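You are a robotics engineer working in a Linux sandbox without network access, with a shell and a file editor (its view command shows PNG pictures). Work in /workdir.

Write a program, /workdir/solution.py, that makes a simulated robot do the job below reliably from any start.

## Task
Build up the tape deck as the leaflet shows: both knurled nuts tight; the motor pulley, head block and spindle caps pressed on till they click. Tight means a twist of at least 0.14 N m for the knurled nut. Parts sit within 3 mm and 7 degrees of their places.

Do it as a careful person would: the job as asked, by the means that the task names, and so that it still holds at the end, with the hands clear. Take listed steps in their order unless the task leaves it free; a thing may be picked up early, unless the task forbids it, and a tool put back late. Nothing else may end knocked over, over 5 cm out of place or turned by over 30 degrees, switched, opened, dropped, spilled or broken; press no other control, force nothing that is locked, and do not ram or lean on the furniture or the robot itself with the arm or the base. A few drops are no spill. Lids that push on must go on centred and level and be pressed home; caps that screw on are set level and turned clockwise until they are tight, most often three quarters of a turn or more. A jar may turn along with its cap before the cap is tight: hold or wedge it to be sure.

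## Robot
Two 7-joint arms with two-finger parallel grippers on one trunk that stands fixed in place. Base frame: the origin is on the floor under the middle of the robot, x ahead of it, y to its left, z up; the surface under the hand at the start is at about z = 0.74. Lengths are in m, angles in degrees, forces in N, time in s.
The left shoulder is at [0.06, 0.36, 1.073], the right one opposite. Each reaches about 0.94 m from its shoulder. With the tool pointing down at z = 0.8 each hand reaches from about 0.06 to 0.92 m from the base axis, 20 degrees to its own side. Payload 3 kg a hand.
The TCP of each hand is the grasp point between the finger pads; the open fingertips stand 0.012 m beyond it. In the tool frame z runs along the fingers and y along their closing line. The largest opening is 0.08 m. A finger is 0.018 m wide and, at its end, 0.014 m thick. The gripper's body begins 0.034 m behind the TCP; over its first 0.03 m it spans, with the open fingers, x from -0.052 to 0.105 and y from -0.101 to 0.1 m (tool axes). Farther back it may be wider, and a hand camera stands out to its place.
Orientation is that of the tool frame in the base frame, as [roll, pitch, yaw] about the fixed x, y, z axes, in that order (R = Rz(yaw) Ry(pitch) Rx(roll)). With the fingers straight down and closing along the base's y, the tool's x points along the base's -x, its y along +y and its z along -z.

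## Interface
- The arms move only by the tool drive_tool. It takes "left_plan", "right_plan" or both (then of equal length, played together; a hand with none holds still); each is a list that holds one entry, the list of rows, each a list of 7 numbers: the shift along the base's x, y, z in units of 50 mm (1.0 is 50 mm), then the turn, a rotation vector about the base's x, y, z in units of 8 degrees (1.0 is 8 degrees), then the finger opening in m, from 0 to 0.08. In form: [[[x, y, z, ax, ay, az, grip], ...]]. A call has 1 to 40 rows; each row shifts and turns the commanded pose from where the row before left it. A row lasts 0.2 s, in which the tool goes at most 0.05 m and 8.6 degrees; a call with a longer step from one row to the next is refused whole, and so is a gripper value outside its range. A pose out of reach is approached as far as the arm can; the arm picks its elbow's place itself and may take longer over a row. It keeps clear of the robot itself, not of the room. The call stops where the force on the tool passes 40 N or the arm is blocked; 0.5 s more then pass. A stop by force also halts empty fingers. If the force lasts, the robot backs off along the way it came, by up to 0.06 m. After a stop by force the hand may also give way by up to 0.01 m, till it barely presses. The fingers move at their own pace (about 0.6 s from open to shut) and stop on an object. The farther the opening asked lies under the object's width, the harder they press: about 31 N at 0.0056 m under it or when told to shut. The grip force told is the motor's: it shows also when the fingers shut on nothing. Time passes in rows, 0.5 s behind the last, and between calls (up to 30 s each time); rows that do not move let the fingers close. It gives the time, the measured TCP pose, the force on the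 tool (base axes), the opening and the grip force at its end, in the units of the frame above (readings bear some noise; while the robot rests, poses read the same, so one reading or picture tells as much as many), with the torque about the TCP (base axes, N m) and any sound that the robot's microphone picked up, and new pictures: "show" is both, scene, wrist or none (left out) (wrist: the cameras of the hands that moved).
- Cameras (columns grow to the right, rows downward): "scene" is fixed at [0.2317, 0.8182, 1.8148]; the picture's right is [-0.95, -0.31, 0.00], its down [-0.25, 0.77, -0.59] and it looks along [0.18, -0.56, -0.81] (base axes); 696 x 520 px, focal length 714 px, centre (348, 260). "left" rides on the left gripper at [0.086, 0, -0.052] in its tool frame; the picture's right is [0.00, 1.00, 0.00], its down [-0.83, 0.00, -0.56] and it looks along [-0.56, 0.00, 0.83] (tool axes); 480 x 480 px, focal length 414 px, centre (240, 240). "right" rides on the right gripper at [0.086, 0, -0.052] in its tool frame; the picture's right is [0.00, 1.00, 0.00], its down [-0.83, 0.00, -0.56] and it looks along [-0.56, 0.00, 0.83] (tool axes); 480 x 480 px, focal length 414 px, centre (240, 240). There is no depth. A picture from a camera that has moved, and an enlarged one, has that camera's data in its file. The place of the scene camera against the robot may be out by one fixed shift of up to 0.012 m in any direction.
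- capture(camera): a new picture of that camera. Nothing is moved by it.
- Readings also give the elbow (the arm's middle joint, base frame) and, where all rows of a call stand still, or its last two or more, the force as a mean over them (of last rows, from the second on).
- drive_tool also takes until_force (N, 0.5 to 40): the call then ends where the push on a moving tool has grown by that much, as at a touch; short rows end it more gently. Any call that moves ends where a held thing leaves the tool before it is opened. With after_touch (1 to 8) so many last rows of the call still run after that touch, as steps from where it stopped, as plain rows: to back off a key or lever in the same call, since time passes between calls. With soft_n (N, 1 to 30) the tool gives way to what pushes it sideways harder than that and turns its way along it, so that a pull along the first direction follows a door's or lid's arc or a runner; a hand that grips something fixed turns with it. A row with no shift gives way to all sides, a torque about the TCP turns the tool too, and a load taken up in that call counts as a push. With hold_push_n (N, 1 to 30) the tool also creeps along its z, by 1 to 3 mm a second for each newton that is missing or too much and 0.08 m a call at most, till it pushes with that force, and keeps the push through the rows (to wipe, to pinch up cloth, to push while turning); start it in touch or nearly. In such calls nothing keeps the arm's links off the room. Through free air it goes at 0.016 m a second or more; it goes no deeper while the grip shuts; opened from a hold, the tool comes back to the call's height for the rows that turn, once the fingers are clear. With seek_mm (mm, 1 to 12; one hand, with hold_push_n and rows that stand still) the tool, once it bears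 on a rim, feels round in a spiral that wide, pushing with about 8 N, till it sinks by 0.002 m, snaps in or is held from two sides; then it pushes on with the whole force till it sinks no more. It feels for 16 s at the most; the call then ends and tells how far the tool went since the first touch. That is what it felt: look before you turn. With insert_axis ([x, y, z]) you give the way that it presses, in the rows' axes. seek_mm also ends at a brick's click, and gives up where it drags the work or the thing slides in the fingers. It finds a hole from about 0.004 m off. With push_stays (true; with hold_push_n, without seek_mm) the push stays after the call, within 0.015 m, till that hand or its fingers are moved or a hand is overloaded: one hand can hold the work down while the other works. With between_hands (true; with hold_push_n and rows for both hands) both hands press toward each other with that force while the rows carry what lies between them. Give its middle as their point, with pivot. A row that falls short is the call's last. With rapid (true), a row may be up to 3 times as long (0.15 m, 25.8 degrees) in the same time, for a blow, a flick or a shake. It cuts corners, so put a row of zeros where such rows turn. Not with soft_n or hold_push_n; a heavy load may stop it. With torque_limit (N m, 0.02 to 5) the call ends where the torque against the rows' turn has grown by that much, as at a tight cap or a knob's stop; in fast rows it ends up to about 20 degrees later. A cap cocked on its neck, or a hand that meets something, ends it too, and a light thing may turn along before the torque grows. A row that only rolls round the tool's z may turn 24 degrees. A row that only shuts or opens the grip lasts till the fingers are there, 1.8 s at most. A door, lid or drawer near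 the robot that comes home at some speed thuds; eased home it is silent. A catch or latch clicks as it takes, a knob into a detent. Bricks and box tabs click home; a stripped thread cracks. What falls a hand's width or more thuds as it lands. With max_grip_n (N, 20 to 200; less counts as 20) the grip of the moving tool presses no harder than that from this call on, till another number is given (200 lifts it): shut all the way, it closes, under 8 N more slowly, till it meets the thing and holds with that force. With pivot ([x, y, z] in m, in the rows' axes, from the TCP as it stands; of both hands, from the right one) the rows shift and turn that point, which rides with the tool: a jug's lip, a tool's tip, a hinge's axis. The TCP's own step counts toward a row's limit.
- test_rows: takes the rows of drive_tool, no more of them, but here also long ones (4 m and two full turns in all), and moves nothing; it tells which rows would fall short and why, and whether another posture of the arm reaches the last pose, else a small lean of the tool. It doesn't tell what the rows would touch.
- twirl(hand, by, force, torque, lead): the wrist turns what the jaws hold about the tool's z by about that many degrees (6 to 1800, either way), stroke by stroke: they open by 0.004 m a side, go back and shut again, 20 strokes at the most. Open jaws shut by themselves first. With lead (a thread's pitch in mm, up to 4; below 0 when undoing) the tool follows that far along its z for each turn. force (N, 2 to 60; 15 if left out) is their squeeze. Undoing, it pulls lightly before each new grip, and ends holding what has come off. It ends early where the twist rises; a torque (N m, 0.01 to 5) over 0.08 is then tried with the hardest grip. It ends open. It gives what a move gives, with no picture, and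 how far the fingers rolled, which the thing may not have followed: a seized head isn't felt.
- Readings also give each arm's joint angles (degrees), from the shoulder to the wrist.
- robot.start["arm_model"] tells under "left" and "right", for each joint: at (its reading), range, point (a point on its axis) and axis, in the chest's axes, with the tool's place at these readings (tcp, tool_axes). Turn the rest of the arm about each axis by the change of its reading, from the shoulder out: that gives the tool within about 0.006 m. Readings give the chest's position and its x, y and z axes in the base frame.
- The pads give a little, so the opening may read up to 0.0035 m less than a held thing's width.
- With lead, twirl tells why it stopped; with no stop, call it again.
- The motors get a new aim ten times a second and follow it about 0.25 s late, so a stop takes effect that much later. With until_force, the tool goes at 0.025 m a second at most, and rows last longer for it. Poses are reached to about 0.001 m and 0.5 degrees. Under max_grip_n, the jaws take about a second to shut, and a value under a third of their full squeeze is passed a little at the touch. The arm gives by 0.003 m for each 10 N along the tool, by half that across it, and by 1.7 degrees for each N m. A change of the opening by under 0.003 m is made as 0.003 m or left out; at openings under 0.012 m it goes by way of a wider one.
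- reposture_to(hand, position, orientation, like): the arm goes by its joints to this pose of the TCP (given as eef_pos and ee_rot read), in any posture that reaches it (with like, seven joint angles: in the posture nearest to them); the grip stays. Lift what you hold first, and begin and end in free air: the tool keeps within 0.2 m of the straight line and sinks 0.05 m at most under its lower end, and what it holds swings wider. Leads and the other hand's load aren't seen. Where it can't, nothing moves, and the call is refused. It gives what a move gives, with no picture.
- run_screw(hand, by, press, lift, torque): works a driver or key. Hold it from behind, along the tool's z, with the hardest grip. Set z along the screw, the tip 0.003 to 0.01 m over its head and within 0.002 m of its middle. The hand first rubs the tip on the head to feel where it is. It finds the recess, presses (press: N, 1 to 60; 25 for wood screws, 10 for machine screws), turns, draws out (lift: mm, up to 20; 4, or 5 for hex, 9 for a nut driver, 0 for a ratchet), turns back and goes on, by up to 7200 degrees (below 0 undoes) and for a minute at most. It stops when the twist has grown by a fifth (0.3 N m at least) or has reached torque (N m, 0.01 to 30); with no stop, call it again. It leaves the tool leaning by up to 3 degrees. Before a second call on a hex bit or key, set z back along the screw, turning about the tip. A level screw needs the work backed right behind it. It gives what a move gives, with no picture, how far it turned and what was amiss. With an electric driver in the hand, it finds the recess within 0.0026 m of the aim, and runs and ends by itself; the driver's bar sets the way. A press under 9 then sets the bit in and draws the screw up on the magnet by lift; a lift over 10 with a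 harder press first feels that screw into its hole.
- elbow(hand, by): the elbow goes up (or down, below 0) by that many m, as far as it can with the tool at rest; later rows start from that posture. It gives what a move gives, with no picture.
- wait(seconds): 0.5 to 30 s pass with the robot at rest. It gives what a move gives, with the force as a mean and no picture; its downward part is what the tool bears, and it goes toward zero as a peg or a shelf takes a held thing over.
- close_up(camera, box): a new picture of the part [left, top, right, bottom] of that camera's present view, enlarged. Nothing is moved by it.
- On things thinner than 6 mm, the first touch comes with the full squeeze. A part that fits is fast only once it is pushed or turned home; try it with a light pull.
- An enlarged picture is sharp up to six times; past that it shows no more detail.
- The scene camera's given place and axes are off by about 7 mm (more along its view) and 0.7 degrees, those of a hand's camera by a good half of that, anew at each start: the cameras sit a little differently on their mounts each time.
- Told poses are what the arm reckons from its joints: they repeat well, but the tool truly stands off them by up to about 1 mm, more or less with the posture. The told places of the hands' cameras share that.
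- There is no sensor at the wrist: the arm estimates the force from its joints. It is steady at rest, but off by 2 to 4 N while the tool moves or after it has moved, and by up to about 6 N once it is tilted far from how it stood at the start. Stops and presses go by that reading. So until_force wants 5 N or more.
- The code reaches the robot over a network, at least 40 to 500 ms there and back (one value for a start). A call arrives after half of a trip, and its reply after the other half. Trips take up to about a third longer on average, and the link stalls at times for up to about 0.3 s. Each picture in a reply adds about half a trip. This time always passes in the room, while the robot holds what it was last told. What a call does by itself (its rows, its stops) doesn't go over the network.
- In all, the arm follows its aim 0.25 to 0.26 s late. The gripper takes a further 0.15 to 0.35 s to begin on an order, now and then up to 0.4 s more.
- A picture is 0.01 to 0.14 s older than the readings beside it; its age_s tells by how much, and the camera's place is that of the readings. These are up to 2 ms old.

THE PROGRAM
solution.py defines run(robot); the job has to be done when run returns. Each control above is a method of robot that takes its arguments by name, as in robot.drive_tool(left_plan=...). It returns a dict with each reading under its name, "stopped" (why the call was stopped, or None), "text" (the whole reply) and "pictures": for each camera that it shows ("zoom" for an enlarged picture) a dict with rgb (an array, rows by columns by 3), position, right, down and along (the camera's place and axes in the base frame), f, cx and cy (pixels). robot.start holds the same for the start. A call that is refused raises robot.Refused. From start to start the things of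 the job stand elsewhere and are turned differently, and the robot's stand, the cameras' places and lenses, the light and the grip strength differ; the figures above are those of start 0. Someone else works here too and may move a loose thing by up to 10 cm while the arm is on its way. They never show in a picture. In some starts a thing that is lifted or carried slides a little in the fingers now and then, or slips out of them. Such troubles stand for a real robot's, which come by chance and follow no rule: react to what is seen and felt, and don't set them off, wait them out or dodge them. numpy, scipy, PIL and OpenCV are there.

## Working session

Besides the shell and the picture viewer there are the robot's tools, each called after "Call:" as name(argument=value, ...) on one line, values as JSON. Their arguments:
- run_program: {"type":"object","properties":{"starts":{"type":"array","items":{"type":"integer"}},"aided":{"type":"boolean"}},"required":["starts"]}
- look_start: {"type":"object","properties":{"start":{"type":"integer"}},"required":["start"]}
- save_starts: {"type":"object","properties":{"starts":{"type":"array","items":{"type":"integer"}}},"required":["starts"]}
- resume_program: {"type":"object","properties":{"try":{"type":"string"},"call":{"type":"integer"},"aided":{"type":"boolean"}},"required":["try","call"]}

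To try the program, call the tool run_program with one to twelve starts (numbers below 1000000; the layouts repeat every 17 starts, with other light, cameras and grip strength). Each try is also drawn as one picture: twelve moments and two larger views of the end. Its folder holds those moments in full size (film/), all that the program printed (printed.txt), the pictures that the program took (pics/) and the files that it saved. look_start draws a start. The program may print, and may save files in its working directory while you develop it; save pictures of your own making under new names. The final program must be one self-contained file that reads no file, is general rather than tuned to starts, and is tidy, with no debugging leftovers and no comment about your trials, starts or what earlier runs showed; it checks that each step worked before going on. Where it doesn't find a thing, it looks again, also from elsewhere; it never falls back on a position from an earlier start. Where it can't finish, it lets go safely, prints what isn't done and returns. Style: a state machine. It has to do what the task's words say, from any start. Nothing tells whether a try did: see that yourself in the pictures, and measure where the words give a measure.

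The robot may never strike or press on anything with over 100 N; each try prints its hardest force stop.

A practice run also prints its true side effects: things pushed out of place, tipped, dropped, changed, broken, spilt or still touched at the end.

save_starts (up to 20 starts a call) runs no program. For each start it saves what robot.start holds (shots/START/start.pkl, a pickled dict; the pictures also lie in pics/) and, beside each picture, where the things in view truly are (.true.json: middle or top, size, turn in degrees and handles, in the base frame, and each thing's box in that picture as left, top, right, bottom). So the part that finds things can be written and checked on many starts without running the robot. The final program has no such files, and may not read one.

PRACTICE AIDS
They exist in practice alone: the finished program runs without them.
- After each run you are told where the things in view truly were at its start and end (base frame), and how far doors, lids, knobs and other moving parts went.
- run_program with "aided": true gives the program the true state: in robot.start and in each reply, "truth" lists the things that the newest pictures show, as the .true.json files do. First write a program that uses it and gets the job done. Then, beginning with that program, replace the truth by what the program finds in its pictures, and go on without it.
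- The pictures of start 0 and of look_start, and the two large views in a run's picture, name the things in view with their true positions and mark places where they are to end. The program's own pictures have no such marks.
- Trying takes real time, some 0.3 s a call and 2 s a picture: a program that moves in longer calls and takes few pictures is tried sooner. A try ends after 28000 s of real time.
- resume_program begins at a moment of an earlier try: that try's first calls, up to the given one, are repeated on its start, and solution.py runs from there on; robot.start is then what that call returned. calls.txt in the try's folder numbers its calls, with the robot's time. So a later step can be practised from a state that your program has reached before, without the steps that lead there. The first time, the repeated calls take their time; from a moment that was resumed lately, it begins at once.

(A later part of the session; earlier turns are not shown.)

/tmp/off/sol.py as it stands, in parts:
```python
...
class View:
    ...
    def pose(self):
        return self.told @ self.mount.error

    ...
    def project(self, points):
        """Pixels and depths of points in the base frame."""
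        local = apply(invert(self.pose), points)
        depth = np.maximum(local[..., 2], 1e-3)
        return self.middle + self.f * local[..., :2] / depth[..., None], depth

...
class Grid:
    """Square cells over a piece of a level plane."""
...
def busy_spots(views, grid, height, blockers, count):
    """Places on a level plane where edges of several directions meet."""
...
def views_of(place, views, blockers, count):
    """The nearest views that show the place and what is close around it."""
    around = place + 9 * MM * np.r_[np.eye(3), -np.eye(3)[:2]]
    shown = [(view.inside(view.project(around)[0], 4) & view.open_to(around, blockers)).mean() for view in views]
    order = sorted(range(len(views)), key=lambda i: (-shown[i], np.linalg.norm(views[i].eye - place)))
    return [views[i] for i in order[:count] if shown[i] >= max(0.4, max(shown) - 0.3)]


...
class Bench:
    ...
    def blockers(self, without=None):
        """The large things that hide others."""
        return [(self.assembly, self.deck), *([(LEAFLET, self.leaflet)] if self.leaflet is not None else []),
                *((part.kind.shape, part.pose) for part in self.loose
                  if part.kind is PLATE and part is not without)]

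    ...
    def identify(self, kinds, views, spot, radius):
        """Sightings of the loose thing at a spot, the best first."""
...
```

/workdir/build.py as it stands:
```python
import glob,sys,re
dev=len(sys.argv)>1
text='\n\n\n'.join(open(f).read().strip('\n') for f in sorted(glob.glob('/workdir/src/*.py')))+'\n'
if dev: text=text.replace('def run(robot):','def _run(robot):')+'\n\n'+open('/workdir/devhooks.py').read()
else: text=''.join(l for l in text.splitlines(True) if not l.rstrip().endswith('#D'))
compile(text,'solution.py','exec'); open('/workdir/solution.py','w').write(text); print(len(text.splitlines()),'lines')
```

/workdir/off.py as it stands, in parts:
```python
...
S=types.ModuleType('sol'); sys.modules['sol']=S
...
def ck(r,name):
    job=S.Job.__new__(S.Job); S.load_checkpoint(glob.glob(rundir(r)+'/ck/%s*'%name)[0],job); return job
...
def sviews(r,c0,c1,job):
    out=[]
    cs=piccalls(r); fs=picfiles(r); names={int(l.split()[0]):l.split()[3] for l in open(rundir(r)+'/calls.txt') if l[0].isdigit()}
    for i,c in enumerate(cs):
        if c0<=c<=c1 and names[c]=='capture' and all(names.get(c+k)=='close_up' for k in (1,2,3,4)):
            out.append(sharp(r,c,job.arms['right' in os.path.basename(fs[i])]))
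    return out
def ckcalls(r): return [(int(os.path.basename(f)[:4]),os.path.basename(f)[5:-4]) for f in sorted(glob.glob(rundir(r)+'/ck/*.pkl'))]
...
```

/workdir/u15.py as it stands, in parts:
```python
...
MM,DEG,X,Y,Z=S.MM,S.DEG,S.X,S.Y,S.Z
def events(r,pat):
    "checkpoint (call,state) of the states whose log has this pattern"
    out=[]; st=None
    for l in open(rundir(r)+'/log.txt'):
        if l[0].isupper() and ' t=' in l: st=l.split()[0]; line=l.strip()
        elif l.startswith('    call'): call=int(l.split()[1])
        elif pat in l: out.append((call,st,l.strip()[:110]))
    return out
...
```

```bash
cd /workdir && cat src/j_job.py
```

```text
# ---------------------------------------------------------------- the job

PATIENCE = 14           # setbacks for one seat
HOVER = 40 * MM
SLID = np.r_[np.array([0.4, 1, 3]) * MM, np.array([1, 0.1, 1]) * DEG]     # how a held part may have moved
SWUNG = np.r_[np.array([3, 1, 3]) * MM, np.array([1, 10, 1]) * DEG]
IN_PLACE = 2.4 * MM     # how far above its seat a part may end
SURVEY_HEIGHT = TABLE + 0.43
SURVEY_LANES = {"left": (0.38, 0.14), "right": (-0.33, -0.10)}
SURVEY_SWINGS = np.array([0, 60, -60]) * DEG


class State(Enum):
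    SURVEY = auto()
    CHOOSE = auto()
    INSPECT = auto()
    PICK = auto()
    SET_DOWN = auto()
    FIT = auto()
    PRESS = auto()
    RELEASE = auto()
    CHECK = auto()
    PUSH = auto()
    TIGHTEN = auto()
    REVIEW = auto()
    RECOVER = auto()
    LEAVE = auto()
    END = auto()


def camera_at(place, yaw, lean):
    """The tool pose that brings the camera to a place."""
    rotation = tool_rotation(yaw, lean)
    return frame(rotation, place - rotation @ CAMERA[:3, 3])


def survey_poses(hand, swing):
    outer, inner = SURVEY_LANES[hand]
    return [camera_at(np.array([x, y, SURVEY_HEIGHT]), swing, lean * DEG)
            for x, y, lean in ((0.4, outer, 34), (0.56, outer, 17), (0.56, inner, 17), (0.4, inner, 34))]


class Job:
    """The state machine. Each state is the method of its name, which returns the next state."""

    def __init__(self, robot):
        self.robot, self.bench = robot, Bench()
        self.arms = [Arm(robot, hand) for hand in HANDS]
        self.todo = list(SEATS)
        self.stale, self.calibrated, self.reviewed = True, False, False
        self.searches = 0       # surveys since a part was last taken
        self.begin_seat()

    def begin_seat(self):
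        self.part = None        # the loose part that is meant for the seat
        self.grasp = None       # how the fingers hold it
        self.placing = None     # the hold that brings it onto the seat, once it is on its way down
        self.target = None      # the seat's pose, as the hand over it sees it
        self.proud = 0.0        # how far above the seat the part was last seen
        self.fastened = False
        self.failed, self.setbacks, self.moves, self.tries = [], 0, 0, 0
        for arm in self.arms:
            arm.dead_ends.clear()

    @property
    def seat(self):
        return self.todo[0]

    def run(self, state=State.SURVEY):
        while state is not State.END:
            note("%s t=%.0f" % (state.name, max(arm.reply["time"] for arm in self.arms)), self.todo and self.seat.kind.name, self.arm.hand, np.array(self.arm.read("joint angles"), int))  #D
            checkpoint(self, state)  #D
            try:
                state = getattr(self, state.name.lower())()
            except (Setback, self.robot.Refused) as trouble:
                print(f"{state.name.lower()}: {trouble}")
                note("TROUBLE", trouble)  #D
                self.setbacks += 1
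                self.stale |= isinstance(trouble, Surprise)
                state = State.RECOVER if self.setbacks <= PATIENCE else State.LEAVE

    # Helpers

    def use(self, arm):
        """Gets the other arm out of the way of this one."""
        for other in self.arms:
            if other is not arm:
                other.park(self.bench.space())
        self.arm = arm
        return arm

    def planner(self):
        return Planner(self.bench, self.arms, self.part, self.seat, self.failed)

    def views_from(self, arm, tools):
        """Sharp views from those of the poses that the arm gets to."""
        self.use(arm)
        arm.grip, space, views = OPEN, self.bench.space(), []
        for tool in tools:
            if np.isfinite(arm.joints.strain(tool, space)) and arm.try_travel(tool, space):
                views.append(arm.look_sharply())
        return views

    def around_deck(self, arm, distance):
        """Tool poses from which the camera sees the whole deck from several sides."""
        middle = apply(self.bench.deck, DECK_TOP * MM * Z)
        rotations = [tool_rotation(arm.heading(middle) + swing * DEG) for swing in (-65, 0, 65)]
        return [frame(rotation, middle - rotation @ apply(CAMERA, distance * Z)) for rotation in rotations]

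    def carry(self, goal, space):
        self.arm.travel(goal, space, apply(self.grasp.held, self.part.kind.points[::3]))

    def weigh_up(self):
        """Measures how the part sits in the fingers, in which it may have slid or swung. Tells if that worked."""
        kind, held, down = self.part.kind, self.grasp.held, -self.arm.aim[2, :3]
        view = self.arm.look_at(apply(self.arm.aim @ held, kind.middle), kind.radius + 12 * MM).taken_from(frame())
        sightings = [(locate(kind, shifted(held, slide * MM * down), [view], (), freedom),
                      0.04 * ((slide > 0) + (freedom is SWUNG)))
                     for slide in (0, 7, 14) for freedom in (SLID, SWUNG)]
        seen, _ = max(sightings, key=lambda pair: pair[0].support - pair[1])
        note("  held", seen.support, seen.colour, twist_between(held, seen.pose)[:3] * 1e3, twist_between(held, seen.pose)[3:] / DEG, "at", seen.pose[:3, 3] * 1e3)  #D
        show("held", view, kind.shape, seen.pose)  #D
        if seen.sure:
            self.grasp = replace(self.grasp, held=seen.pose)
        return seen.sure

    def sight_seat(self, blockers=()):
        """Finds the deck and with it the seat anew, free of the errors of the arm's posture."""
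        view = self.arm.look()
        deck = self.bench.deck_in(view, blockers)
        self.target = deck @ frame(None, self.seat.place)
        return deck

    def confirm(self, felt, doubt):
        """Takes the part as fastened once that was felt or, telling the doubt, after three goes at it."""
        self.fastened = felt or self.tries >= 3
        if self.fastened and not felt:
            print(f"The {self.seat.kind.name} goes no further, but {doubt}.")

    def let_go(self, opening, rise):
        self.arm.set_fingers(opening)
        self.grasp = None
        self.arm.lift(self.arm.aim[2, 3] + rise)

    # States

    def survey(self):
        """Looks over the whole bench with both hands, each time from another side."""
        swing = SURVEY_SWINGS[self.searches % len(SURVEY_SWINGS)]
        self.searches += 1
        views = [view for arm in self.arms for view in self.views_from(arm, survey_poses(arm.hand, swing))]
        self.bench.find_deck(views)
        for arm in self.arms[::-1][:1 if self.calibrated else 2]:
            views += self.views_from(arm, self.around_deck(arm, 0.36))
        self.bench.calibrate(views, [] if self.calibrated else [arm.mount for arm in self.arms])
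        self.calibrated = True
        self.bench.take_stock(views, [seat.kind for seat in self.todo])
        note("  stock", [(p.kind.name, p.middle, int(p.tilt / DEG), int(p.worth * 1e3), p.spare) for p in self.bench.loose])  #D
        self.stale = False
        return State.CHOOSE

    def choose(self):
        if not self.todo:
            return State.REVIEW
        place = self.bench.seat_pose(self.seat)[:3, 3]
        self.part = min((part for part in self.bench.loose if part.kind is self.seat.kind),
                        key=lambda part: (part.spare, part.spare or np.linalg.norm(part.middle - place)),
                        default=None)
        if self.part is None:
            raise Surprise(f"no {self.seat.kind.name} is in sight")
        return State.INSPECT

    def inspect(self):
        """Looks at the part from close by, from more sides till it is plain how it lies."""
        part, planner = self.part, self.planner()
        arm = self.use(min(self.arms, key=lambda arm: arm.distance(part.middle)))
        arm.grip, views, seen = OPEN, [], None
        for tool in planner.lookouts(arm, part.middle, 4):
            if arm.try_travel(tool, self.bench.space()):
                views.append(arm.look_at(part.middle, part.kind.radius + 30 * MM))
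            if len(views) > 1:
                seen, plain = self.bench.look_closer(part, views)
                if plain:
                    break
        if seen is None or seen.kind is not part.kind:
            self.bench.blanks.append(part)
            raise Surprise(f"the {part.kind.name} is not where it was seen")
        part.pose, part.spare = self.bench.steadied(seen, views), False
        return State.PICK

    def pick(self):
        part, planner = self.part, self.planner()
        grasp = planner.pick()
        note("  grasp", grasp.arm.hand, "lean", np.arcsin(grasp.tool[2, 0]) / DEG, "yaw", split_rotation(grasp.tool[:3, :3])[1] / DEG, "w", grasp.width, grasp.opening, "held", grasp.held[:3, 3] * 1e3, "v", grasp.value)  #D
        arm = self.use(grasp.arm)
        arm.grip = grasp.opening
        self.failed.append(grasp.tool)
        arm.travel(shifted(grasp.tool, HOVER * Z), self.bench.space())
        view = arm.look_at(part.middle, part.kind.radius + 15 * MM)
        blockers = self.bench.blockers(without=part)
        seen = locate(part.kind, part.pose, [view], blockers, level_freedom(2, 0.5, 2))
        note("  hover", seen.support, seen.colour, (seen.middle - part.middle) * 1e3)  #D
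        show("hover", view, part.kind.shape, seen.pose)  #D
        if not seen.sure:
            raise Setback(f"the {part.kind.name} has moved")
        if self.bench.is_on(seen, self.seat):
            self.placing = grasp
            return State.CHECK
        tool = seen.pose @ invert(part.pose) @ grasp.tool
        arm.go(shifted(tool, HOVER * Z))
        if arm.feel_down(tool[2, 3], 4 * MM) > 2.5 * MM:
            raise Setback(f"the fingers met something beside the {part.kind.name}")
        views = [view, arm.look_at(seen.middle, part.kind.radius + 10 * MM)]
        closer = locate(part.kind, seen.pose, views, blockers, level_freedom(2, 2, 2))
        note("  bottom", closer.support, closer.colour, (closer.middle - seen.middle) * 1e3)  #D
        show("bottom", views[1], part.kind.shape, closer.pose)  #D
        missed = (apply(invert(arm.aim), closer.middle) - apply(grasp.held, part.kind.middle)) * (1, 0, 1)
        arm.grasp(grasp.width, grasp.play)
        self.grasp = replace(grasp, held=shifted(grasp.held, missed))
        arm.lift(arm.aim[2, 3] + HOVER)
        self.failed.pop()
        self.searches = 0
        return State.FIT

    def set_down(self):
        """Puts the part down where and how it can be taken better."""
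        planner, arm, kind = self.planner(), self.arm, self.part.kind
        hold = planner.rest(self.grasp) or replace(self.grasp, tool=shifted(self.grasp.tool, MM * Z))
        note("  rest", "lean", np.arcsin(hold.tool[2, 0]) / DEG, "yaw", split_rotation(hold.tool[:3, :3])[1] / DEG, hold.tool[:3, 3], "tilt", tilt_of(hold.tool @ hold.held) / DEG)  #D
        self.failed.append(hold.tool)
        self.carry(shifted(hold.tool, 20 * MM * Z), planner.space)
        arm.settle(shifted(hold.tool, 20 * MM * Z), 1.5 * MM)
        if (arm.feel_down(hold.tool[2, 3] - 0.5 * MM) > 7 * MM and self.weigh_up()
                and kind.bottom(arm.aim @ self.grasp.held) > kind.bottom(hold.tool @ hold.held) + 7 * MM):
            raise Surprise("something lies where the part was to be set down")
        self.failed.pop()
        self.part.pose = arm.aim @ self.grasp.held
        self.let_go(hold.opening, HOVER)
        self.moves += 1
        if self.moves > 4:
            raise Setback(f"the {kind.name} is hard to stand up")
        return State.SURVEY if self.stale else State.INSPECT

    def fit(self):
        """Brings the part over its seat and lowers it onto its pins, feeling for them if it catches."""
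        planner, arm, seat = self.planner(), self.arm, self.seat
        hold = planner.fit(self.grasp)
        if hold is None:
            return State.SET_DOWN
        self.failed.append(hold.tool)
        self.carry(shifted(hold.tool, (seat.rise + 30 * MM) * Z), planner.space)
        if not self.weigh_up() or angle_between(self.grasp.held[:3, 2], -Z) > ASKEW:
            return State.SET_DOWN
        self.sight_seat([(seat.kind.shape, arm.aim @ self.grasp.held)])
        seated = self.target @ invert(self.bench.seat_pose(seat)) @ hold.tool @ hold.held
        arm.settle(shifted(seated @ invert(self.grasp.held), (seat.rise + 3 * MM) * Z), 0.65 * MM)
        self.placing, arm.clicked = hold, False
        for attempt in range(4):
            home = (seated @ invert(self.grasp.held))[2, 3]
            proud = arm.feel_down(home - 1.5 * MM) - 1.5 * MM
            note("  proud", proud * 1e3, "xy", (arm.measured - seated @ invert(self.grasp.held))[:2, 3] * 1e3)  #D
            if proud < seat.rest + IN_PLACE:
                self.failed.pop()
                return State.PRESS if seat.clicks else State.RELEASE
            if attempt % 2:
                self.weigh_up()
            else:
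                arm.drive([arm.aim] * 2, hold_push_n=6, seek_mm=3)
        raise Setback(f"the {seat.kind.name} does not go onto its seat")

    def press(self):
        self.fastened = self.arm.press()
        return State.RELEASE

    def release(self):
        self.let_go(self.placing.opening, HOVER + 10 * MM)
        return State.CHECK

    def check(self):
        """Sees whether the part is on its seat, and how far down."""
        arm, seat = self.arm, self.seat
        expected = self.bench.seat_pose(seat) @ frame(None, (0, 0, 0 if self.fastened else seat.rest))
        deck = self.sight_seat([(seat.kind.shape, expected)])
        expected = deck @ invert(self.bench.deck) @ expected
        view = arm.look_at(apply(expected, seat.kind.middle), seat.kind.radius + 12 * MM)
        seen = locate(seat.kind, expected, [view], [(self.bench.assembly, deck)],
                      np.r_[0.3 * MM, 0.3 * MM, 3 * MM, 2 * DEG, 2 * DEG, 1 * DEG])
        self.proud = seen.pose[2, 3] - self.target[2, 3]
        note("  check", seen.support, seen.colour, twist_between(self.target, seen.pose)[:3] * 1e3, tilt_of(seen.pose) / DEG)  #D
        show("check", view, seat.kind.shape, seen.pose)  #D
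        if not seen.sure:
            self.placing, self.fastened = None, False
            raise Surprise(f"the {seat.kind.name} is not on its seat")
        if seat.screws and not (self.fastened and self.proud < IN_PLACE):
            return State.TIGHTEN
        if seat.clicks and not self.fastened or self.proud > IN_PLACE:
            return State.PUSH
        if self.part in self.bench.loose:
            self.bench.loose.remove(self.part)
        self.todo.pop(0)
        self.bench.build_up([seat for seat in SEATS if seat not in self.todo])
        self.begin_seat()
        return State.SURVEY if self.stale and self.todo else State.CHOOSE

    def over_seat(self, height):
        """The upright tool pose, turned as the hand is now, with the TCP so far above the part's top."""
        yaw = split_rotation(self.arm.aim[:3, :3])[1]
        return frame(tool_rotation(yaw), self.target[:3, 3] + (self.proud + self.seat.kind.height + height) * Z)

    def push(self):
        """Presses a part that is not yet home with the shut fingertips."""
        self.tries += 1
        if self.tries > 3:
            return State.LEAVE
        arm, tool = self.arm, self.over_seat(12 * MM)
        arm.set_fingers(0.0)
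        arm.settle(shifted(tool, 5 * MM * Z), MM)
        arm.feel_down(tool[2, 3] - 4 * MM, MM)
        arm.clicked = False
        self.confirm(arm.press() or self.fastened or not self.seat.clicks, "no click was heard")
        arm.lift(tool[2, 3] + HOVER)
        arm.set_fingers(self.placing.opening)
        return State.CHECK

    def tighten(self):
        """Runs the nut down, with a turn to spare, and wrings it tight."""
        self.tries += 1
        if self.tries > 4:
            return State.LEAVE
        arm, tool, opening = self.arm, self.over_seat(1.5 * MM), 2 * NUT.radius + 12 * MM
        arm.set_fingers(opening)
        arm.settle(shifted(tool, 14 * MM * Z), 0.65 * MM)
        if arm.feel_down(tool[2, 3]) > 2.5 * MM:
            raise Setback("the fingers do not get round the nut")
        arm.grip = opening
        tight = arm.twirl(360 * (self.proud / NUT_PITCH + 2))
        arm.wring(2 * NUT.radius)
        self.confirm(tight, "its twist was not felt to rise")
        self.let_go(opening, HOVER)
        return State.CHECK

    def review(self):
        """Looks over the finished deck; what is not on its seat is to be done again."""
        views = self.views_from(self.arm, self.around_deck(self.arm, 0.3))
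        self.todo = self.bench.empty_seats(views)
        if not self.todo or self.reviewed:
            return State.LEAVE
        self.reviewed = True
        self.bench.build_up([seat for seat in SEATS if seat not in self.todo])
        return State.SURVEY

    def recover(self):
        """Gets the hand clear and goes on from what is known."""
        arm = self.arm
        if not arm.loaded:
            self.grasp = None
            arm.set_fingers(min(max(arm.grip, arm.opening + 6 * MM), OPEN))
        if self.placing is not None and not arm.loaded:
            arm.lift(self.placing.tool[2, 3] + HOVER + 10 * MM)
            return State.CHECK
        self.placing = None
        arm.lift(TRAVEL_HEIGHTS[0])
        if arm.loaded:
            return State.SET_DOWN if self.stale or self.setbacks % 3 == 0 else State.FIT
        return State.SURVEY if self.stale or self.part is None else State.INSPECT

    def leave(self):
        """Lets go of whatever is held, takes the hands away and tells what is not done."""
        steps = [self.set_down] * self.arm.loaded + [
            partial(arm.park, self.bench.space()) for arm in self.arms]
        for step in steps:
            try:
                step()
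            except (Setback, self.robot.Refused) as trouble:
                print(f"leave: {trouble}")
        print("Not done: " + ", ".join(seat.kind.name for seat in self.todo) if self.todo
              else "The tape deck is built up.")
        return State.END


def run(robot):
    Job(robot).run()
```

```bash
cd /workdir && cat src/g_arm.py
```

```text
# ---------------------------------------------------------------- the arms

DOWN = np.diag([-1.0, 1.0, -1.0])
OPEN = 0.08
TRAVEL_PACE, NEAR_PACE, TOUCH_PACE = 40 * MM, 15 * MM, 1.8 * MM    # for each row
TOUCH_FORCE = 7
NUT_TWIST = 0.2         # N m, with a margin over what is asked
NUT_SQUEEZE = 30        # N; the nut slips in the fingers at about 0.009 N m for each N
TRAVEL_HEIGHTS = TABLE + np.array([0.13, 0.17, 0.22, 0.29, 0.37])


class Setback(Exception):
    """A step did not work out as planned."""


class Surprise(Setback):
    """Something is not where it was thought to be."""


class NoWay(Setback):
    """The arm cannot get to a pose."""


def tool_rotation(yaw, lean=0.0):
    """Fingers down, turned by yaw; a positive lean lifts the camera."""
    return turn(yaw * Z) @ turn(lean * Y) @ DOWN


def split_rotation(rotation):
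    """A tool rotation as a level rotation vector that tips it, and its yaw before that."""
    tip = turn_between(-Z, rotation[:, 2])
    return turn_vector(tip), yaw_of(tip.T @ rotation @ DOWN)


def raised(pose, height):
    return shifted(pose, max(height - pose[2, 3], 0) * Z)


def leg(start, end, pace, extra_turns=0):
    """Poses, one a row, on the straight way from start to end, easing in and out."""
    (tip0, yaw0), (tip1, yaw1) = split_rotation(start[:3, :3]), split_rotation(end[:3, :3])
    swing = wrap(yaw1 - yaw0) + 2 * np.pi * extra_turns
    shift = end[:3, 3] - start[:3, 3]
    angle = np.hypot(swing, np.linalg.norm(tip1 - tip0))
    count = int(np.ceil(max(np.linalg.norm(shift) / pace, angle / (7 * DEG)) - 1e-6))
    steps = np.ones(count) if count < 3 else np.r_[0.5, np.ones(count - 1), 0.5]
    return [frame(turn(tip0 + s * (tip1 - tip0)) @ tool_rotation(yaw0 + s * swing),
                  start[:3, 3] + s * shift) for s in np.cumsum(steps) / max(steps.sum(), 1)]


class Kinematics:
    """An arm's joints, from the model that the robot gives."""

    def __init__(self, model, chest):
        self.zero = np.radians(model["at"])
        self.low, self.high = np.radians(model["range"]).T + np.outer((1, -1), (6, 5, 6, 1, 6, 6, 8)) * DEG
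        self.low[3] = 34 * DEG      # the arm is nearly stretched
        self.axes, self.points = unit(model["axis"]), np.array(model["point"]) + chest
        self.skews = np.array([np.cross(np.eye(3), axis) for axis in self.axes])
        self.tool = frame(Rotation.from_matrix(np.array(model["tool_axes"]).T).as_matrix(),
                          np.array(model["tcp"]) + chest)
        self.shoulder = self.points[0]
        self._postures = {}

    def forward(self, angles):
        """The tool's pose, and the axis and a point of every joint."""
        change = (angles - self.zero)[:, None, None]
        turns = np.eye(3) + np.sin(change) * self.skews + (1 - np.cos(change)) * self.skews @ self.skews
        rotation, place = np.eye(3), np.zeros(3)
        axes, points = np.zeros((7, 3)), np.zeros((7, 3))
        for i in range(7):
            axes[i], points[i] = rotation @ self.axes[i], rotation @ self.points[i] + place
            rotation = rotation @ turns[i]
            place = points[i] - rotation @ self.points[i]
        return frame(rotation, place) @ self.tool, axes, points

    def solve(self, goal, angles, rounds=25):
        """Joint angles near the given ones for this pose, within their ranges, or None."""
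        for attempt in range(rounds):
            pose, axes, points = self.forward(angles)
            miss = np.r_[goal[:3, 3] - pose[:3, 3],
                         0.2 * cv2.Rodrigues(goal[:3, :3] @ pose[:3, :3].T)[0].ravel()]
            if attempt and np.linalg.norm(miss) < 1.5 * MM:
                return angles if ((angles > self.low) & (angles < self.high)).all() else None
            jacobian = np.r_[np.cross(axes, pose[:3, 3] - points).T, 0.2 * axes.T]
            inverse = jacobian.T @ np.linalg.inv(jacobian @ jacobian.T + 2e-4 * np.eye(6))
            rest = np.zeros(7)
            rest[2] = -0.2 * angles[2] * (attempt < rounds // 3)
            step = inverse @ (miss - jacobian @ rest) + rest
            angles = angles + step * min(1, 0.5 / max(np.abs(step).max(), 1e-9))
        return None

    def posture(self, goal):
        """Joint angles for about this pose with the elbow up, or None."""
        key = (*np.rint(goal[:3, 3] / (8 * MM)), *np.rint(goal[:3, :3].ravel() * 20))
        if key not in self._postures:
            offset, home = goal[:3, 3] - self.shoulder, self.tool[:3, 3] - self.shoulder
            swing = wrap(np.arctan2(offset[1], offset[0]) - np.arctan2(home[1], home[0]))
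            roll = split_rotation(goal[:3, :3])[1] - split_rotation(self.tool[:3, :3])[1] - swing
            middle = (self.low[6] + self.high[6]) / 2
            angles = self.zero.copy()
            angles[0] += swing * self.axes[0, 2]
            angles[6] = middle + wrap(angles[6] + roll * self.axes[6, 2] - middle)
            near_enough = np.linalg.norm(offset - 0.1 * goal[:3, 2]) < 0.86
            self._postures[key] = self.solve(goal, angles) if near_enough else None
        return self._postures[key]

    def follow(self, poses, angles):
        """Joint angles along these poses, or None where the arm would fall short."""
        trail = []
        for pose in poses:
            angles = self.solve(pose, angles, rounds=9)
            if angles is None:
                return None
            trail.append(angles)
        return trail

    def clear(self, angles, space):
        """Whether the wrist and the forearm keep off the things and off the other arm's foot."""
        points = self.forward(angles)[2]
        middles = np.array([points[6], points[5], 0.75 * points[5] + 0.25 * points[3]])
        to_foot = np.linalg.norm(middles[:, :2] - self.shoulder[:2] * (1, -1), axis=1)
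        return space.gap(middles - 55 * MM * Z).min() > 55 * MM and to_foot.min() > 0.22

    def strain(self, tool, space):
        """0 where the arm gets down to this pose easily, 1 and more near its limits, else infinite."""
        postures = [self.posture(pose) for pose in (tool, raised(tool, TRAVEL_HEIGHTS[0] + 0.03))]
        if any(angles is None for angles in postures) or not self.clear(postures[0], space):
            return np.inf
        spare = np.minimum(postures - self.low, self.high - postures).min(0)
        return float((np.maximum(1 - spare / (25 * DEG), 0) ** 2).sum())


class Arm:
    """One arm with its hand camera. aim is the pose that it was last told to hold."""

    def __init__(self, robot, hand):
        self.robot, self.hand, self.reply = robot, hand, robot.start
        self.joints = Kinematics(robot.start["arm_model"][hand], np.array(robot.start["chest position"]))
        self.side = 1 if hand == "left" else -1
        self.mount = Mount()
        self.lens = View(robot.start["pictures"][hand], self.mount, OPEN)
        self.bias = np.zeros(3)     # what the readings miss of the tool's place, in about this posture
        self.aim, self.grip = self.measured, OPEN
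        self.loaded = self.clicked = False
        self.dead_ends = []     # poses to which no way was found

    def read(self, name):
        return self.reply[f"{self.hand}_{name}"]

    @property
    def measured(self):
        return frame(Rotation.from_euler("xyz", self.read("ee_rot"), degrees=True).as_matrix(),
                     self.read("eef_pos") + self.bias)

    @property
    def angles(self):
        return np.radians(self.read("joint angles"))

    @property
    def opening(self):
        return self.read("grip_width")

    def distance(self, place):
        return np.linalg.norm((place - self.joints.shoulder)[:2])

    def heading(self, place):
        x, y, _ = place - self.joints.shoulder
        return np.arctan2(y, x)

    # Moving

    def plan(self, poses):
        twists = (twist_between(start, end) for start, end in zip([self.aim, *poses], poses))
        return {f"{self.hand}_plan": [[[*map(float, np.r_[twist[:3] / 0.05, twist[3:] / (8 * DEG)]),
                                        float(self.grip)] for twist in twists]]}

    def take_in(self, reply):
        self.reply = reply
        self.clicked |= any(word in str(reply.get("heard")) for word in ("snap", "click"))
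        if reply["stopped"] or reply.get("heard"): note("  reply", self.hand, str(reply["stopped"])[:150], reply.get("heard"), self.measured[:3, 3] * 1e3, self.opening)  #D
        if self.loaded and (self.opening < 2.5 * MM or "left the tool" in str(reply["stopped"])):
            self.loaded, self.aim = False, self.measured
            raise Surprise("the part has slipped out of the fingers")
        return reply["stopped"]

    def drive(self, poses, **options):
        """Plays one row for each pose. Tells why the robot stopped early, if it did."""
        for first in range(0, len(poses), 40):
            rows = poses[first:first + 40]
            stopped = self.take_in(self.robot.drive_tool(**self.plan(rows), **options))
            self.aim = self.measured if stopped or "hold_push_n" in options else rows[-1]
            if stopped:
                return stopped
        return None

    def move(self, poses):
        stopped = self.drive(poses)
        miss = twist_between(self.aim, self.measured)
        if stopped or np.linalg.norm(miss[:3]) > 8 * MM or np.linalg.norm(miss[3:]) > 4 * DEG:
            self.aim = self.measured
            raise Surprise(f"the {self.hand} arm did not get through: {stopped or 'out of reach'}")

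    def go(self, goal, pace=NEAR_PACE):
        self.move(leg(self.aim, goal, pace))

    def lift(self, height):
        """Straight up, the first bit slowly."""
        free = shifted(self.aim, np.clip(height - self.aim[2, 3], 0, 20 * MM) * Z)
        self.move(leg(self.aim, free, 6 * MM) + leg(free, raised(free, height), 30 * MM))

    def feel_down(self, height, pace=TOUCH_PACE):
        """Straight down to that height or to a touch, the last bit slowly. Tells how far above it ended."""
        start = self.aim
        end = shifted(start, (height - start[2, 3]) * Z)
        near = raised(end, min(height + 3 * MM, start[2, 3]))
        if self.drive(leg(start, near, pace) + leg(near, end, MM), until_force=TOUCH_FORCE):
            self.aim = shifted(start, (self.measured[2, 3] - start[2, 3]) * Z)
        return self.measured[2, 3] - height

    def settle(self, goal, tolerance):
        """To a near pose, correcting what the arm misses it by."""
        for _ in range(3):
            self.go(goal)
            self.look()
            miss = twist_between(self.aim, goal)
            note("  settle", miss[:3] * 1e3, miss[3:] / DEG)  #D
            if np.linalg.norm(miss[:2]) < tolerance and np.linalg.norm(miss[3:]) < tolerance / MM * DEG:
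                return

    def set_fingers(self, opening):
        self.grip, self.loaded = opening, False
        self.drive([self.aim])

    def grasp(self, width, play=0.0, squeeze=200):
        self.grip = 0.0
        self.drive([self.aim], max_grip_n=squeeze)
        note("  grasped", self.opening, self.read("grasp_force"))  #D
        if not -3 * MM - play < self.opening - width < 1.5 * MM:
            self.set_fingers(min(max(self.opening, width) + 8 * MM, OPEN))
            raise Setback("the fingers did not shut on the part as meant")
        self.loaded = True

    def press(self):
        """Pushes along the fingers, ever harder, till it clicks, and eases off. Tells whether it clicked."""
        for force in (16, 23, 30):
            if not self.clicked:
                self.drive([self.aim] * 6, hold_push_n=force)
                note("  press", force, self.read("ft_force"), self.measured[2, 3])  #D
        if not self.clicked:
            self.drive([shifted(self.aim, -2 * MM * Z)] * 3)
        self.drive([self.aim] * 4, hold_push_n=2)
        note("  eased", self.read("ft_force"), self.measured[2, 3])  #D
        return self.clicked

    def twirl(self, angle):
        """Runs the nut between the fingers down by up to that many degrees. Tells whether it got tight."""
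        while angle > 6:
            reply = self.robot.twirl(hand=self.hand, by=min(angle, 1800), force=NUT_SQUEEZE, torque=NUT_TWIST,
                                     lead=NUT_PITCH / MM)
            stopped, self.aim = self.take_in(reply), self.measured
            note("  twirl", angle, reply.get("fingers rolled"), reply.get("strokes"), self.aim[:3, 3] * 1e3)  #D
            if stopped and "twist" not in stopped:
                raise Setback(f"the nut does not turn: {stopped}")
            if stopped:
                return True
            angle -= max(abs(reply["fingers rolled"]), 90)
        return False

    def wring(self, width):
        """Turns the nut on till it slips in the fingers, whose squeeze thus sets the twist."""
        self.go(nudged(self.aim, np.r_[0, 0, 0, 25 * DEG * Z]))
        self.grasp(width, squeeze=NUT_SQUEEZE)
        self.loaded = False
        self.drive([nudged(self.aim, np.r_[0, 0, 0, -angle * DEG * Z]) for angle in range(2, 51, 2)],
                   torque_limit=2.5 * NUT_TWIST)
        note("  wrung", self.read("grasp_force"), self.read("ft_torque"))  #D

    def keeps_off(self, tools, space, load):
        """Whether the hand and its load pass over the things in all these poses."""
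        lowered = [shifted(tool, -14 * MM * Z) for tool in tools]
        tips = np.vstack([finger_points(self.opening)[::4], load])
        return min(space.body_room(lowered).min(), space.room(lowered, tips, 0).min()) > 8 * MM

    def ways_to(self, goal, space, load):
        """Ways to a pose that keep off the things, the low and short ones first: up and across, then down."""
        near = np.linalg.norm((goal - self.aim)[:2, 3]) < 40 * MM
        halfway = (self.heading(self.aim[:3, 3]) + self.heading(goal[:3, 3])) / 2
        for detour, height in product((False, True), [0] * int(near) + list(TRAVEL_HEIGHTS)):
            start, end = raised(self.aim, height), raised(goal, height)
            via = frame(tool_rotation(halfway), self.joints.shoulder + 0.5 * turn(halfway * Z) @ X)
            via[2, 3] = max(start[2, 3], end[2, 3])
            for turns in product((0, 1, -1), repeat=1 + detour):
                corners = [start, via, end] if detour else [start, end]
                across = [pose for a, b, extra in zip(corners, corners[1:], turns)
                          for pose in leg(a, b, TRAVEL_PACE, extra)]
                if self.keeps_off([start, *across], space, load):
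                    yield leg(self.aim, start, 25 * MM) + across, leg(end, goal, 25 * MM)

    def travel(self, goal, space, load=np.zeros((0, 3))):
        """Moves to a pose above the things. load holds points of what is carried, in the tool frame."""
        for foreseen in (True, False):
            for over, down in islice(self.ways_to(goal, space, load), None if foreseen else 8):
                trail = self.joints.follow(over + down, self.angles)
                if foreseen if trail is None else not all(self.joints.clear(a, space) for a in trail[::2]):
                    continue
                if self.can_play(over + down):
                    self.move(over)
                    self.straighten(space, load)
                    return self.move(down)
        self.dead_ends.append(goal)
        raise NoWay(f"the {self.hand} arm finds no way")

    def straighten(self, space, load):
        """Brings the elbow back up, from where it has wandered to the side and the arm is less true."""
        upright = self.joints.posture(self.aim)
        if upright is None or np.abs(upright - self.angles)[:5].max() < 20 * DEG:
            return
        swept = [self.joints.forward(angles)[0] for angles in np.linspace(self.angles, upright, 20)]
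        note("  straighten", np.rint(self.angles / DEG), np.rint(upright / DEG), "sweep", np.ptp([s[:3, 3] for s in swept], axis=0) * 1e3, self.keeps_off(swept, space, load))  #D
        if self.aim[2, 3] > TRAVEL_HEIGHTS[0] - MM and self.keeps_off(swept, space, load):
            with suppress(self.robot.Refused):
                t0 = self.reply["time"]  #D
                stopped = self.take_in(self.robot.reposture_to(
                    hand=self.hand, position=list(self.read("eef_pos")), orientation=list(self.read("ee_rot")),
                    like=np.degrees(upright).tolist()))
                note("  straightened", self.reply["time"] - t0, np.rint(self.angles / DEG), twist_between(self.aim, self.measured) * 1e3)  #D
                self.aim = self.measured
                if stopped:
                    raise Surprise(f"the {self.hand} arm did not get through: {stopped}")

    def try_travel(self, goal, space):
        try:
            self.travel(goal, space)
        except NoWay:
            return False
        return True

    def park(self, space):
        home = frame(DOWN, (0.38, self.side * 0.58, TABLE + 0.4))
        if np.linalg.norm(home[:3, 3] - self.aim[:3, 3]) > 30 * MM:
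            self.travel(home, space)

    def can_play(self, way):
        rows = way[::-1][::len(way) // 40 + 1][::-1]
        try:
            return not rows or not self.robot.test_rows(**self.plan(rows)).get(f"{self.hand} hand would fall short")
        except self.robot.Refused:
            return False

    # Looking

    def view(self, picture):
        """The camera's pose tells the tool's more truly than the readings do."""
        view = View(picture, self.mount, self.opening)
        self.aim, self.bias = view.tool, view.tool[:3, 3] - self.read("eef_pos")
        return view

    def close_up(self, box):
        return self.robot.close_up(camera=self.hand, box=[int(v) for v in box])["pictures"]["zoom"]

    def look(self):
        return self.view(self.robot.capture(camera=self.hand)["pictures"][self.hand])

    def look_at(self, place, radius):
        """An enlarged picture of what is within that radius of a place."""
        pixel, depth = self.lens.taken_from(self.aim).project(place)
        size = self.lens.rgb.shape[0]
        half = int(np.clip(radius * self.lens.f / depth, size / 12, size / 2))
        middle = np.clip(np.rint(pixel), half, size - half)
        return self.view(self.close_up((*(middle - half), *(middle + half))))

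    def look_sharply(self):
        """The whole view at twice the sharpness, put together from four enlarged pictures."""
        whole = self.robot.capture(camera=self.hand)["pictures"][self.hand]
        size = whole["rgb"].shape[0]
        half, rgb = size // 2, np.zeros((2 * size, 2 * size, 3), np.uint8)
        for left, top in product((0, half), repeat=2):
            tile = cv2.resize(self.close_up((left, top, left + half, top + half))["rgb"], (size, size))
            rgb[2 * top:2 * top + size, 2 * left:2 * left + size] = match_tones(
                tile, whole["rgb"][top:top + half, left:left + half])
        return self.view({**whole, "rgb": rgb, **{key: 2 * whole[key] for key in ("f", "cx", "cy")}})


def match_tones(tile, reference):
    """The tile with the exposure of the reference picture."""
    ours, theirs = (cv2.resize(image, (60, 60), interpolation=cv2.INTER_AREA).astype(float)
                    for image in (tile, reference))
    usable = (np.maximum(ours, theirs) < 235) & (ours > 20)
    gain = np.median(theirs[usable] / ours[usable]) if usable.sum() > 50 else 1.0
    return np.clip(tile * gain, 0, 255).astype(np.uint8)
```

```bash
cd /workdir && python build.py && python -c "import solution" && cat off.py u15.py | head -150
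```

```text
2415 lines
# offline helper: load dev solution, checkpoints and pictures
import os,sys,json,glob,types,numpy as np
os.environ['OMP_NUM_THREADS']='1'
from PIL import Image
os.makedirs('/tmp/off',exist_ok=True)
text='\n\n\n'.join(open(f).read().strip('\n') for f in sorted(glob.glob('/workdir/src/*.py')))+'\n'
text=text.replace('def run(robot):','def _run(robot):')+'\n\n'+open('/workdir/devhooks.py').read()
S=types.ModuleType('sol'); sys.modules['sol']=S
cwd=os.getcwd(); os.chdir('/tmp/off'); open('/tmp/off/sol.py','w').write(text); exec(compile(text,'/tmp/off/sol.py','exec'),S.__dict__); os.chdir(cwd)
S.note=lambda *a: print(' '.join(map(S._fmt,a))); _show=S.show; S.show=lambda *a:None
S._ROBOT.append(None)
def rundir(r): return glob.glob('/workdir/runs/%s*'%r)[0] if not r.startswith('/') else r
def ck(r,name):
    job=S.Job.__new__(S.Job); S.load_checkpoint(glob.glob(rundir(r)+'/ck/%s*'%name)[0],job); return job
def picfiles(r): return sorted((f for f in glob.glob(rundir(r)+'/pics/*.png') if not os.path.basename(f).startswith('000')),key=lambda f:int(os.path.basename(f).split('_')[0]))
def piccalls(r): return [int(l.split()[0]) for l in open(rundir(r)+'/calls.txt') if 'capture' in l or 'close_up' in l]
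def picfile(r,call): return dict(zip(piccalls(r),picfiles(r)))[call]
def picture(f):
    d=json.load(open(f[:-4]+'.json')); d['rgb']=np.array(Image.open(f).convert('RGB')); return d
def view(r,call,arm,opening=0.08): return S.View(picture(picfile(r,call)),arm.mount,opening)
def sharp(r,call,arm):
    cs=piccalls(r); i=cs.index(call); ps=[picture(picfile(r,c)) for c in cs[i:i+5]]
    whole=ps[0]; size=480; half=240; rgb=np.zeros((960,960,3),np.uint8)
    for (left,top),p in zip(S.product((0,half),repeat=2),ps[1:]):
        rgb[2*top:2*top+size,2*left:2*left+size]=S.match_tones(p['rgb'],whole['rgb'][top:top+half,left:left+half])
    return S.View({**whole,'rgb':rgb,**{k:2*whole[k] for k in ('f','cx','cy')}},arm.mount,0.08)
def overlay(v,items):
    import cv2
    im=v.rgb.copy()
    for shape,pose in items:
        t=S.trace(shape,pose,v)
        for p,n in zip(t.pixels,t.normals):
            d=np.array([n[1],-n[0]])*1.5
            cv2.line(im,tuple(((p-d)*16).astype(int)),tuple(((p+d)*16).astype(int)),(0,255,0),1,cv2.LINE_AA,4)
    return im
import pickle,cv2
def oview(r,n):
    d=pickle.load(open(rundir(r)+'/o/%03d.pkl'%n,'rb')); v=S.View.__new__(S.View)
    v.rgb=cv2.imdecode(d['png'],1); v.f=d['f']; v.middle=d['middle']; v.told=d['told']; v.mount=S.Mount(d['error']); v.opening=d['opening']; v._levels={}
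    return v,d['pose'],d['kind']
def opics(r,tag):
    "list of (n, state line, checkpoint call)"
    out=[]; st=call=None
    for l in open(rundir(r)+'/log.txt'):
        if l[0].isupper() and ' t=' in l: st=l.strip()
        if l.startswith('    call'): call=int(l.split()[1])
        if l.startswith('    pic') and l.split()[2]==tag: out.append((int(l.split()[1]),st,call))
    return out
def sviews(r,c0,c1,job):
    out=[]
    cs=piccalls(r); fs=picfiles(r); names={int(l.split()[0]):l.split()[3] for l in open(rundir(r)+'/calls.txt') if l[0].isdigit()}
    for i,c in enumerate(cs):
        if c0<=c<=c1 and names[c]=='capture' and all(names.get(c+k)=='close_up' for k in (1,2,3,4)):
            out.append(sharp(r,c,job.arms['right' in os.path.basename(fs[i])]))
    return out
def ckcalls(r): return [(int(os.path.basename(f)[:4]),os.path.basename(f)[5:-4]) for f in sorted(glob.glob(rundir(r)+'/ck/*.pkl'))]
def mont(ims,out,cols=4,size=400):
    ims=[cv2.resize(i,(size,size),interpolation=cv2.INTER_AREA) for i in ims]
    ims+=[np.zeros_like(ims[0])]*(-len(ims)%cols)
    Image.fromarray(np.vstack([np.hstack(ims[i:i+cols]) for i in range(0,len(ims),cols)])).save(out)
from off import *
MM,DEG,X,Y,Z=S.MM,S.DEG,S.X,S.Y,S.Z
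def events(r,pat):
    "checkpoint (call,state) of the states whose log has this pattern"
    out=[]; st=None
    for l in open(rundir(r)+'/log.txt'):
        if l[0].isupper() and ' t=' in l: st=l.split()[0]; line=l.strip()
        elif l.startswith('    call'): call=int(l.split()[1])
        elif pat in l: out.append((call,st,l.strip()[:110]))
    return out
def explain(job):
    p=job.part; pl=job.planner(); near=job.bench.space(without=p,near=p.middle)
    print(p.kind.name,p.middle,int(p.tilt/DEG),'in deck',S.apply(S.invert(job.bench.deck),p.middle)*1e3,'near',[(q.kind.name,np.round((q.middle-p.middle)*1e3),q.spare) for q in job.bench.loose if q is not p and np.linalg.norm(q.middle-p.middle)<0.09])
    for inl,sk in ((True,0),(False,0),(False,20),(False,-20)):
        g=S.find_grasps(p,near,inl,sk*DEG); best=[h for a in job.arms for h in pl.best_for(a,g,10)]
        print('  in_line',inl,sk,len(g),'reachable',len(best),'sequel',sum(bool((pl.fit if inl else pl.rest)(h)) for h in best))
if __name__=='__main__':
  for s in (85,91,99):
    r='028_start%d'%s; last=None
    for call,st,l in events(r,'no hand'):
        if l!=last: print(s,call,st,l); explain(ck(r,'%04d_%s'%(call,st)))
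        last=l
```

```bash
cd /workdir && cat > /tmp/b.py <<'EOF'
import sys; sys.path.insert(0,'/workdir')
from u15 import *
np.set_printoptions(precision=3,suppress=True)
for r,truth in (('030_start114',[(0.591,-0.237,.748),(0.601,-0.303,.748)]),('030_start111',[(0.793,-0.146,.748),(0.65,0.182,0.784)])):
    cs=ckcalls(r)
    for (call,st,l),p in zip(events(r,'no spindle cap is in sight'),truth):
        p=np.array(p)
        c0=[c for c,n in cs if n=='SURVEY' and c<call][-1]
        job=ck(r,'%04d_CHOOSE'%call); b=job.bench
        views=sviews(r,c0,call,job); bl=b.blockers()
        vs=S.views_of(p,views,bl,3)
        print(r,c0,call,'todo',[s.kind.name for s in job.todo],'loose',[(q.kind.name,q.middle,int(q.worth*1e3),q.spare) for q in b.loose][:5])
        for q in b.identify([S.CAP],views,p[:2],20*MM)[:3]:
            print('   ',q.middle,int(q.tilt/DEG),'sup %.2f col %.2f len %.3f worth %.3f'%(q.support,q.colour,q.length,q.worth))
        for v in vs:
            c=v.project(p)[0].astype(int); px=v.rgb[c[1]-2:c[1]+3,c[0]-2:c[0]+3].reshape(-1,3).mean(0); lg=np.log(px+12)
            print('      px',px,'r/g %.2f g/b %.2f'%(lg[0]-lg[1],lg[1]-lg[2]),'dist %.2f'%np.linalg.norm(v.eye-p))
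        middles=np.array([pose[:2,3] for _,pose in b.boards]); grid=S.Grid(middles.min(0)-(0.26,0.32),middles.max(0)+(0.32,0.22),1.5*MM)
        spots=S.busy_spots(views,grid,b.table+15*MM,bl,200)
        d=np.linalg.norm(np.array(spots)-p[:2],axis=1); print('   spots',len(spots),'near',[(i,int(d[i]*1e3)) for i in np.flatnonzero(d<0.025)])
EOF
time python /tmp/b.py
```

```text
030_start114 1025 1332 todo ['spindle cap', 'spindle cap'] loose [('reel table', array([ 0.835, -0.175,  0.76 ]), 72, True), ('reel table', array([ 0.78 , -0.162,  0.778]), 48, True), ('guide roller', array([ 0.908, -0.378,  0.75 ]), 70, True), ('guide roller', array([ 0.905, -0.387,  0.753]), 38, True)]
    [ 0.59  -0.237  0.749] 4 sup 0.38 col 0.86 len 0.120 worth 0.027
    [ 0.591 -0.236  0.748] 84 sup 0.39 col 0.81 len 0.101 worth 0.024
      px [228.6  105.88  91.04] r/g 0.71 g/b 0.13 dist 0.43
      px [230.08  90.88  75.44] r/g 0.86 g/b 0.16 dist 0.44
      px [241.    87.56  71.8 ] r/g 0.93 g/b 0.17 dist 0.47
   spots 92 near [(6, 8)]
030_start114 1587 1706 todo ['spindle cap'] loose []
    [ 0.601 -0.303  0.75 ] 84 sup 0.38 col 0.75 len 0.099 worth 0.016
    [ 0.599 -0.303  0.753] 86 sup 0.38 col 0.76 len 0.100 worth 0.015
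      px [234.   154.6  140.24] r/g 0.39 g/b 0.09 dist 0.42
      px [240.72 115.2   97.84] r/g 0.69 g/b 0.15 dist 0.47
      px [224.   161.44 149.64] r/g 0.31 g/b 0.07 dist 0.47
   spots 86 near [(3, 8)]
030_start111 1687 1821 todo ['spindle cap'] loose []
    [ 0.797 -0.144  0.746] 107 sup 0.52 col 1.00 len 0.117 worth 0.086
    [ 0.797 -0.144  0.746] 107 sup 0.52 col 1.00 len 0.116 worth 0.085
    [ 0.797 -0.144  0.746] 107 sup 0.52 col 1.00 len 0.117 worth 0.085
      px [226.28  70.04  53.2 ] r/g 1.07 g/b 0.23 dist 0.49
      px [207.24  50.36  33.68] r/g 1.26 g/b 0.31 dist 0.52
   spots 96 near [(4, 7)]
030_start111 1822 1904 todo ['spindle cap'] loose []
    [0.65  0.183 0.784] 87 sup 0.66 col 0.98 len 0.098 worth 0.119
    [0.65  0.183 0.784] 87 sup 0.66 col 0.98 len 0.098 worth 0.118
    [0.651 0.185 0.784] 93 sup 0.54 col 0.95 len 0.105 worth 0.083
      px [216.92  65.52  47.36] r/g 1.08 g/b 0.27 dist 0.35
      px [184.2   54.36  40.64] r/g 1.08 g/b 0.23 dist 0.38
      px [232.88  91.68  74.72] r/g 0.86 g/b 0.18 dist 0.38
   spots 99 near []
real	0m8.339s
user	0m8.175s
sys	0m0.475s
```

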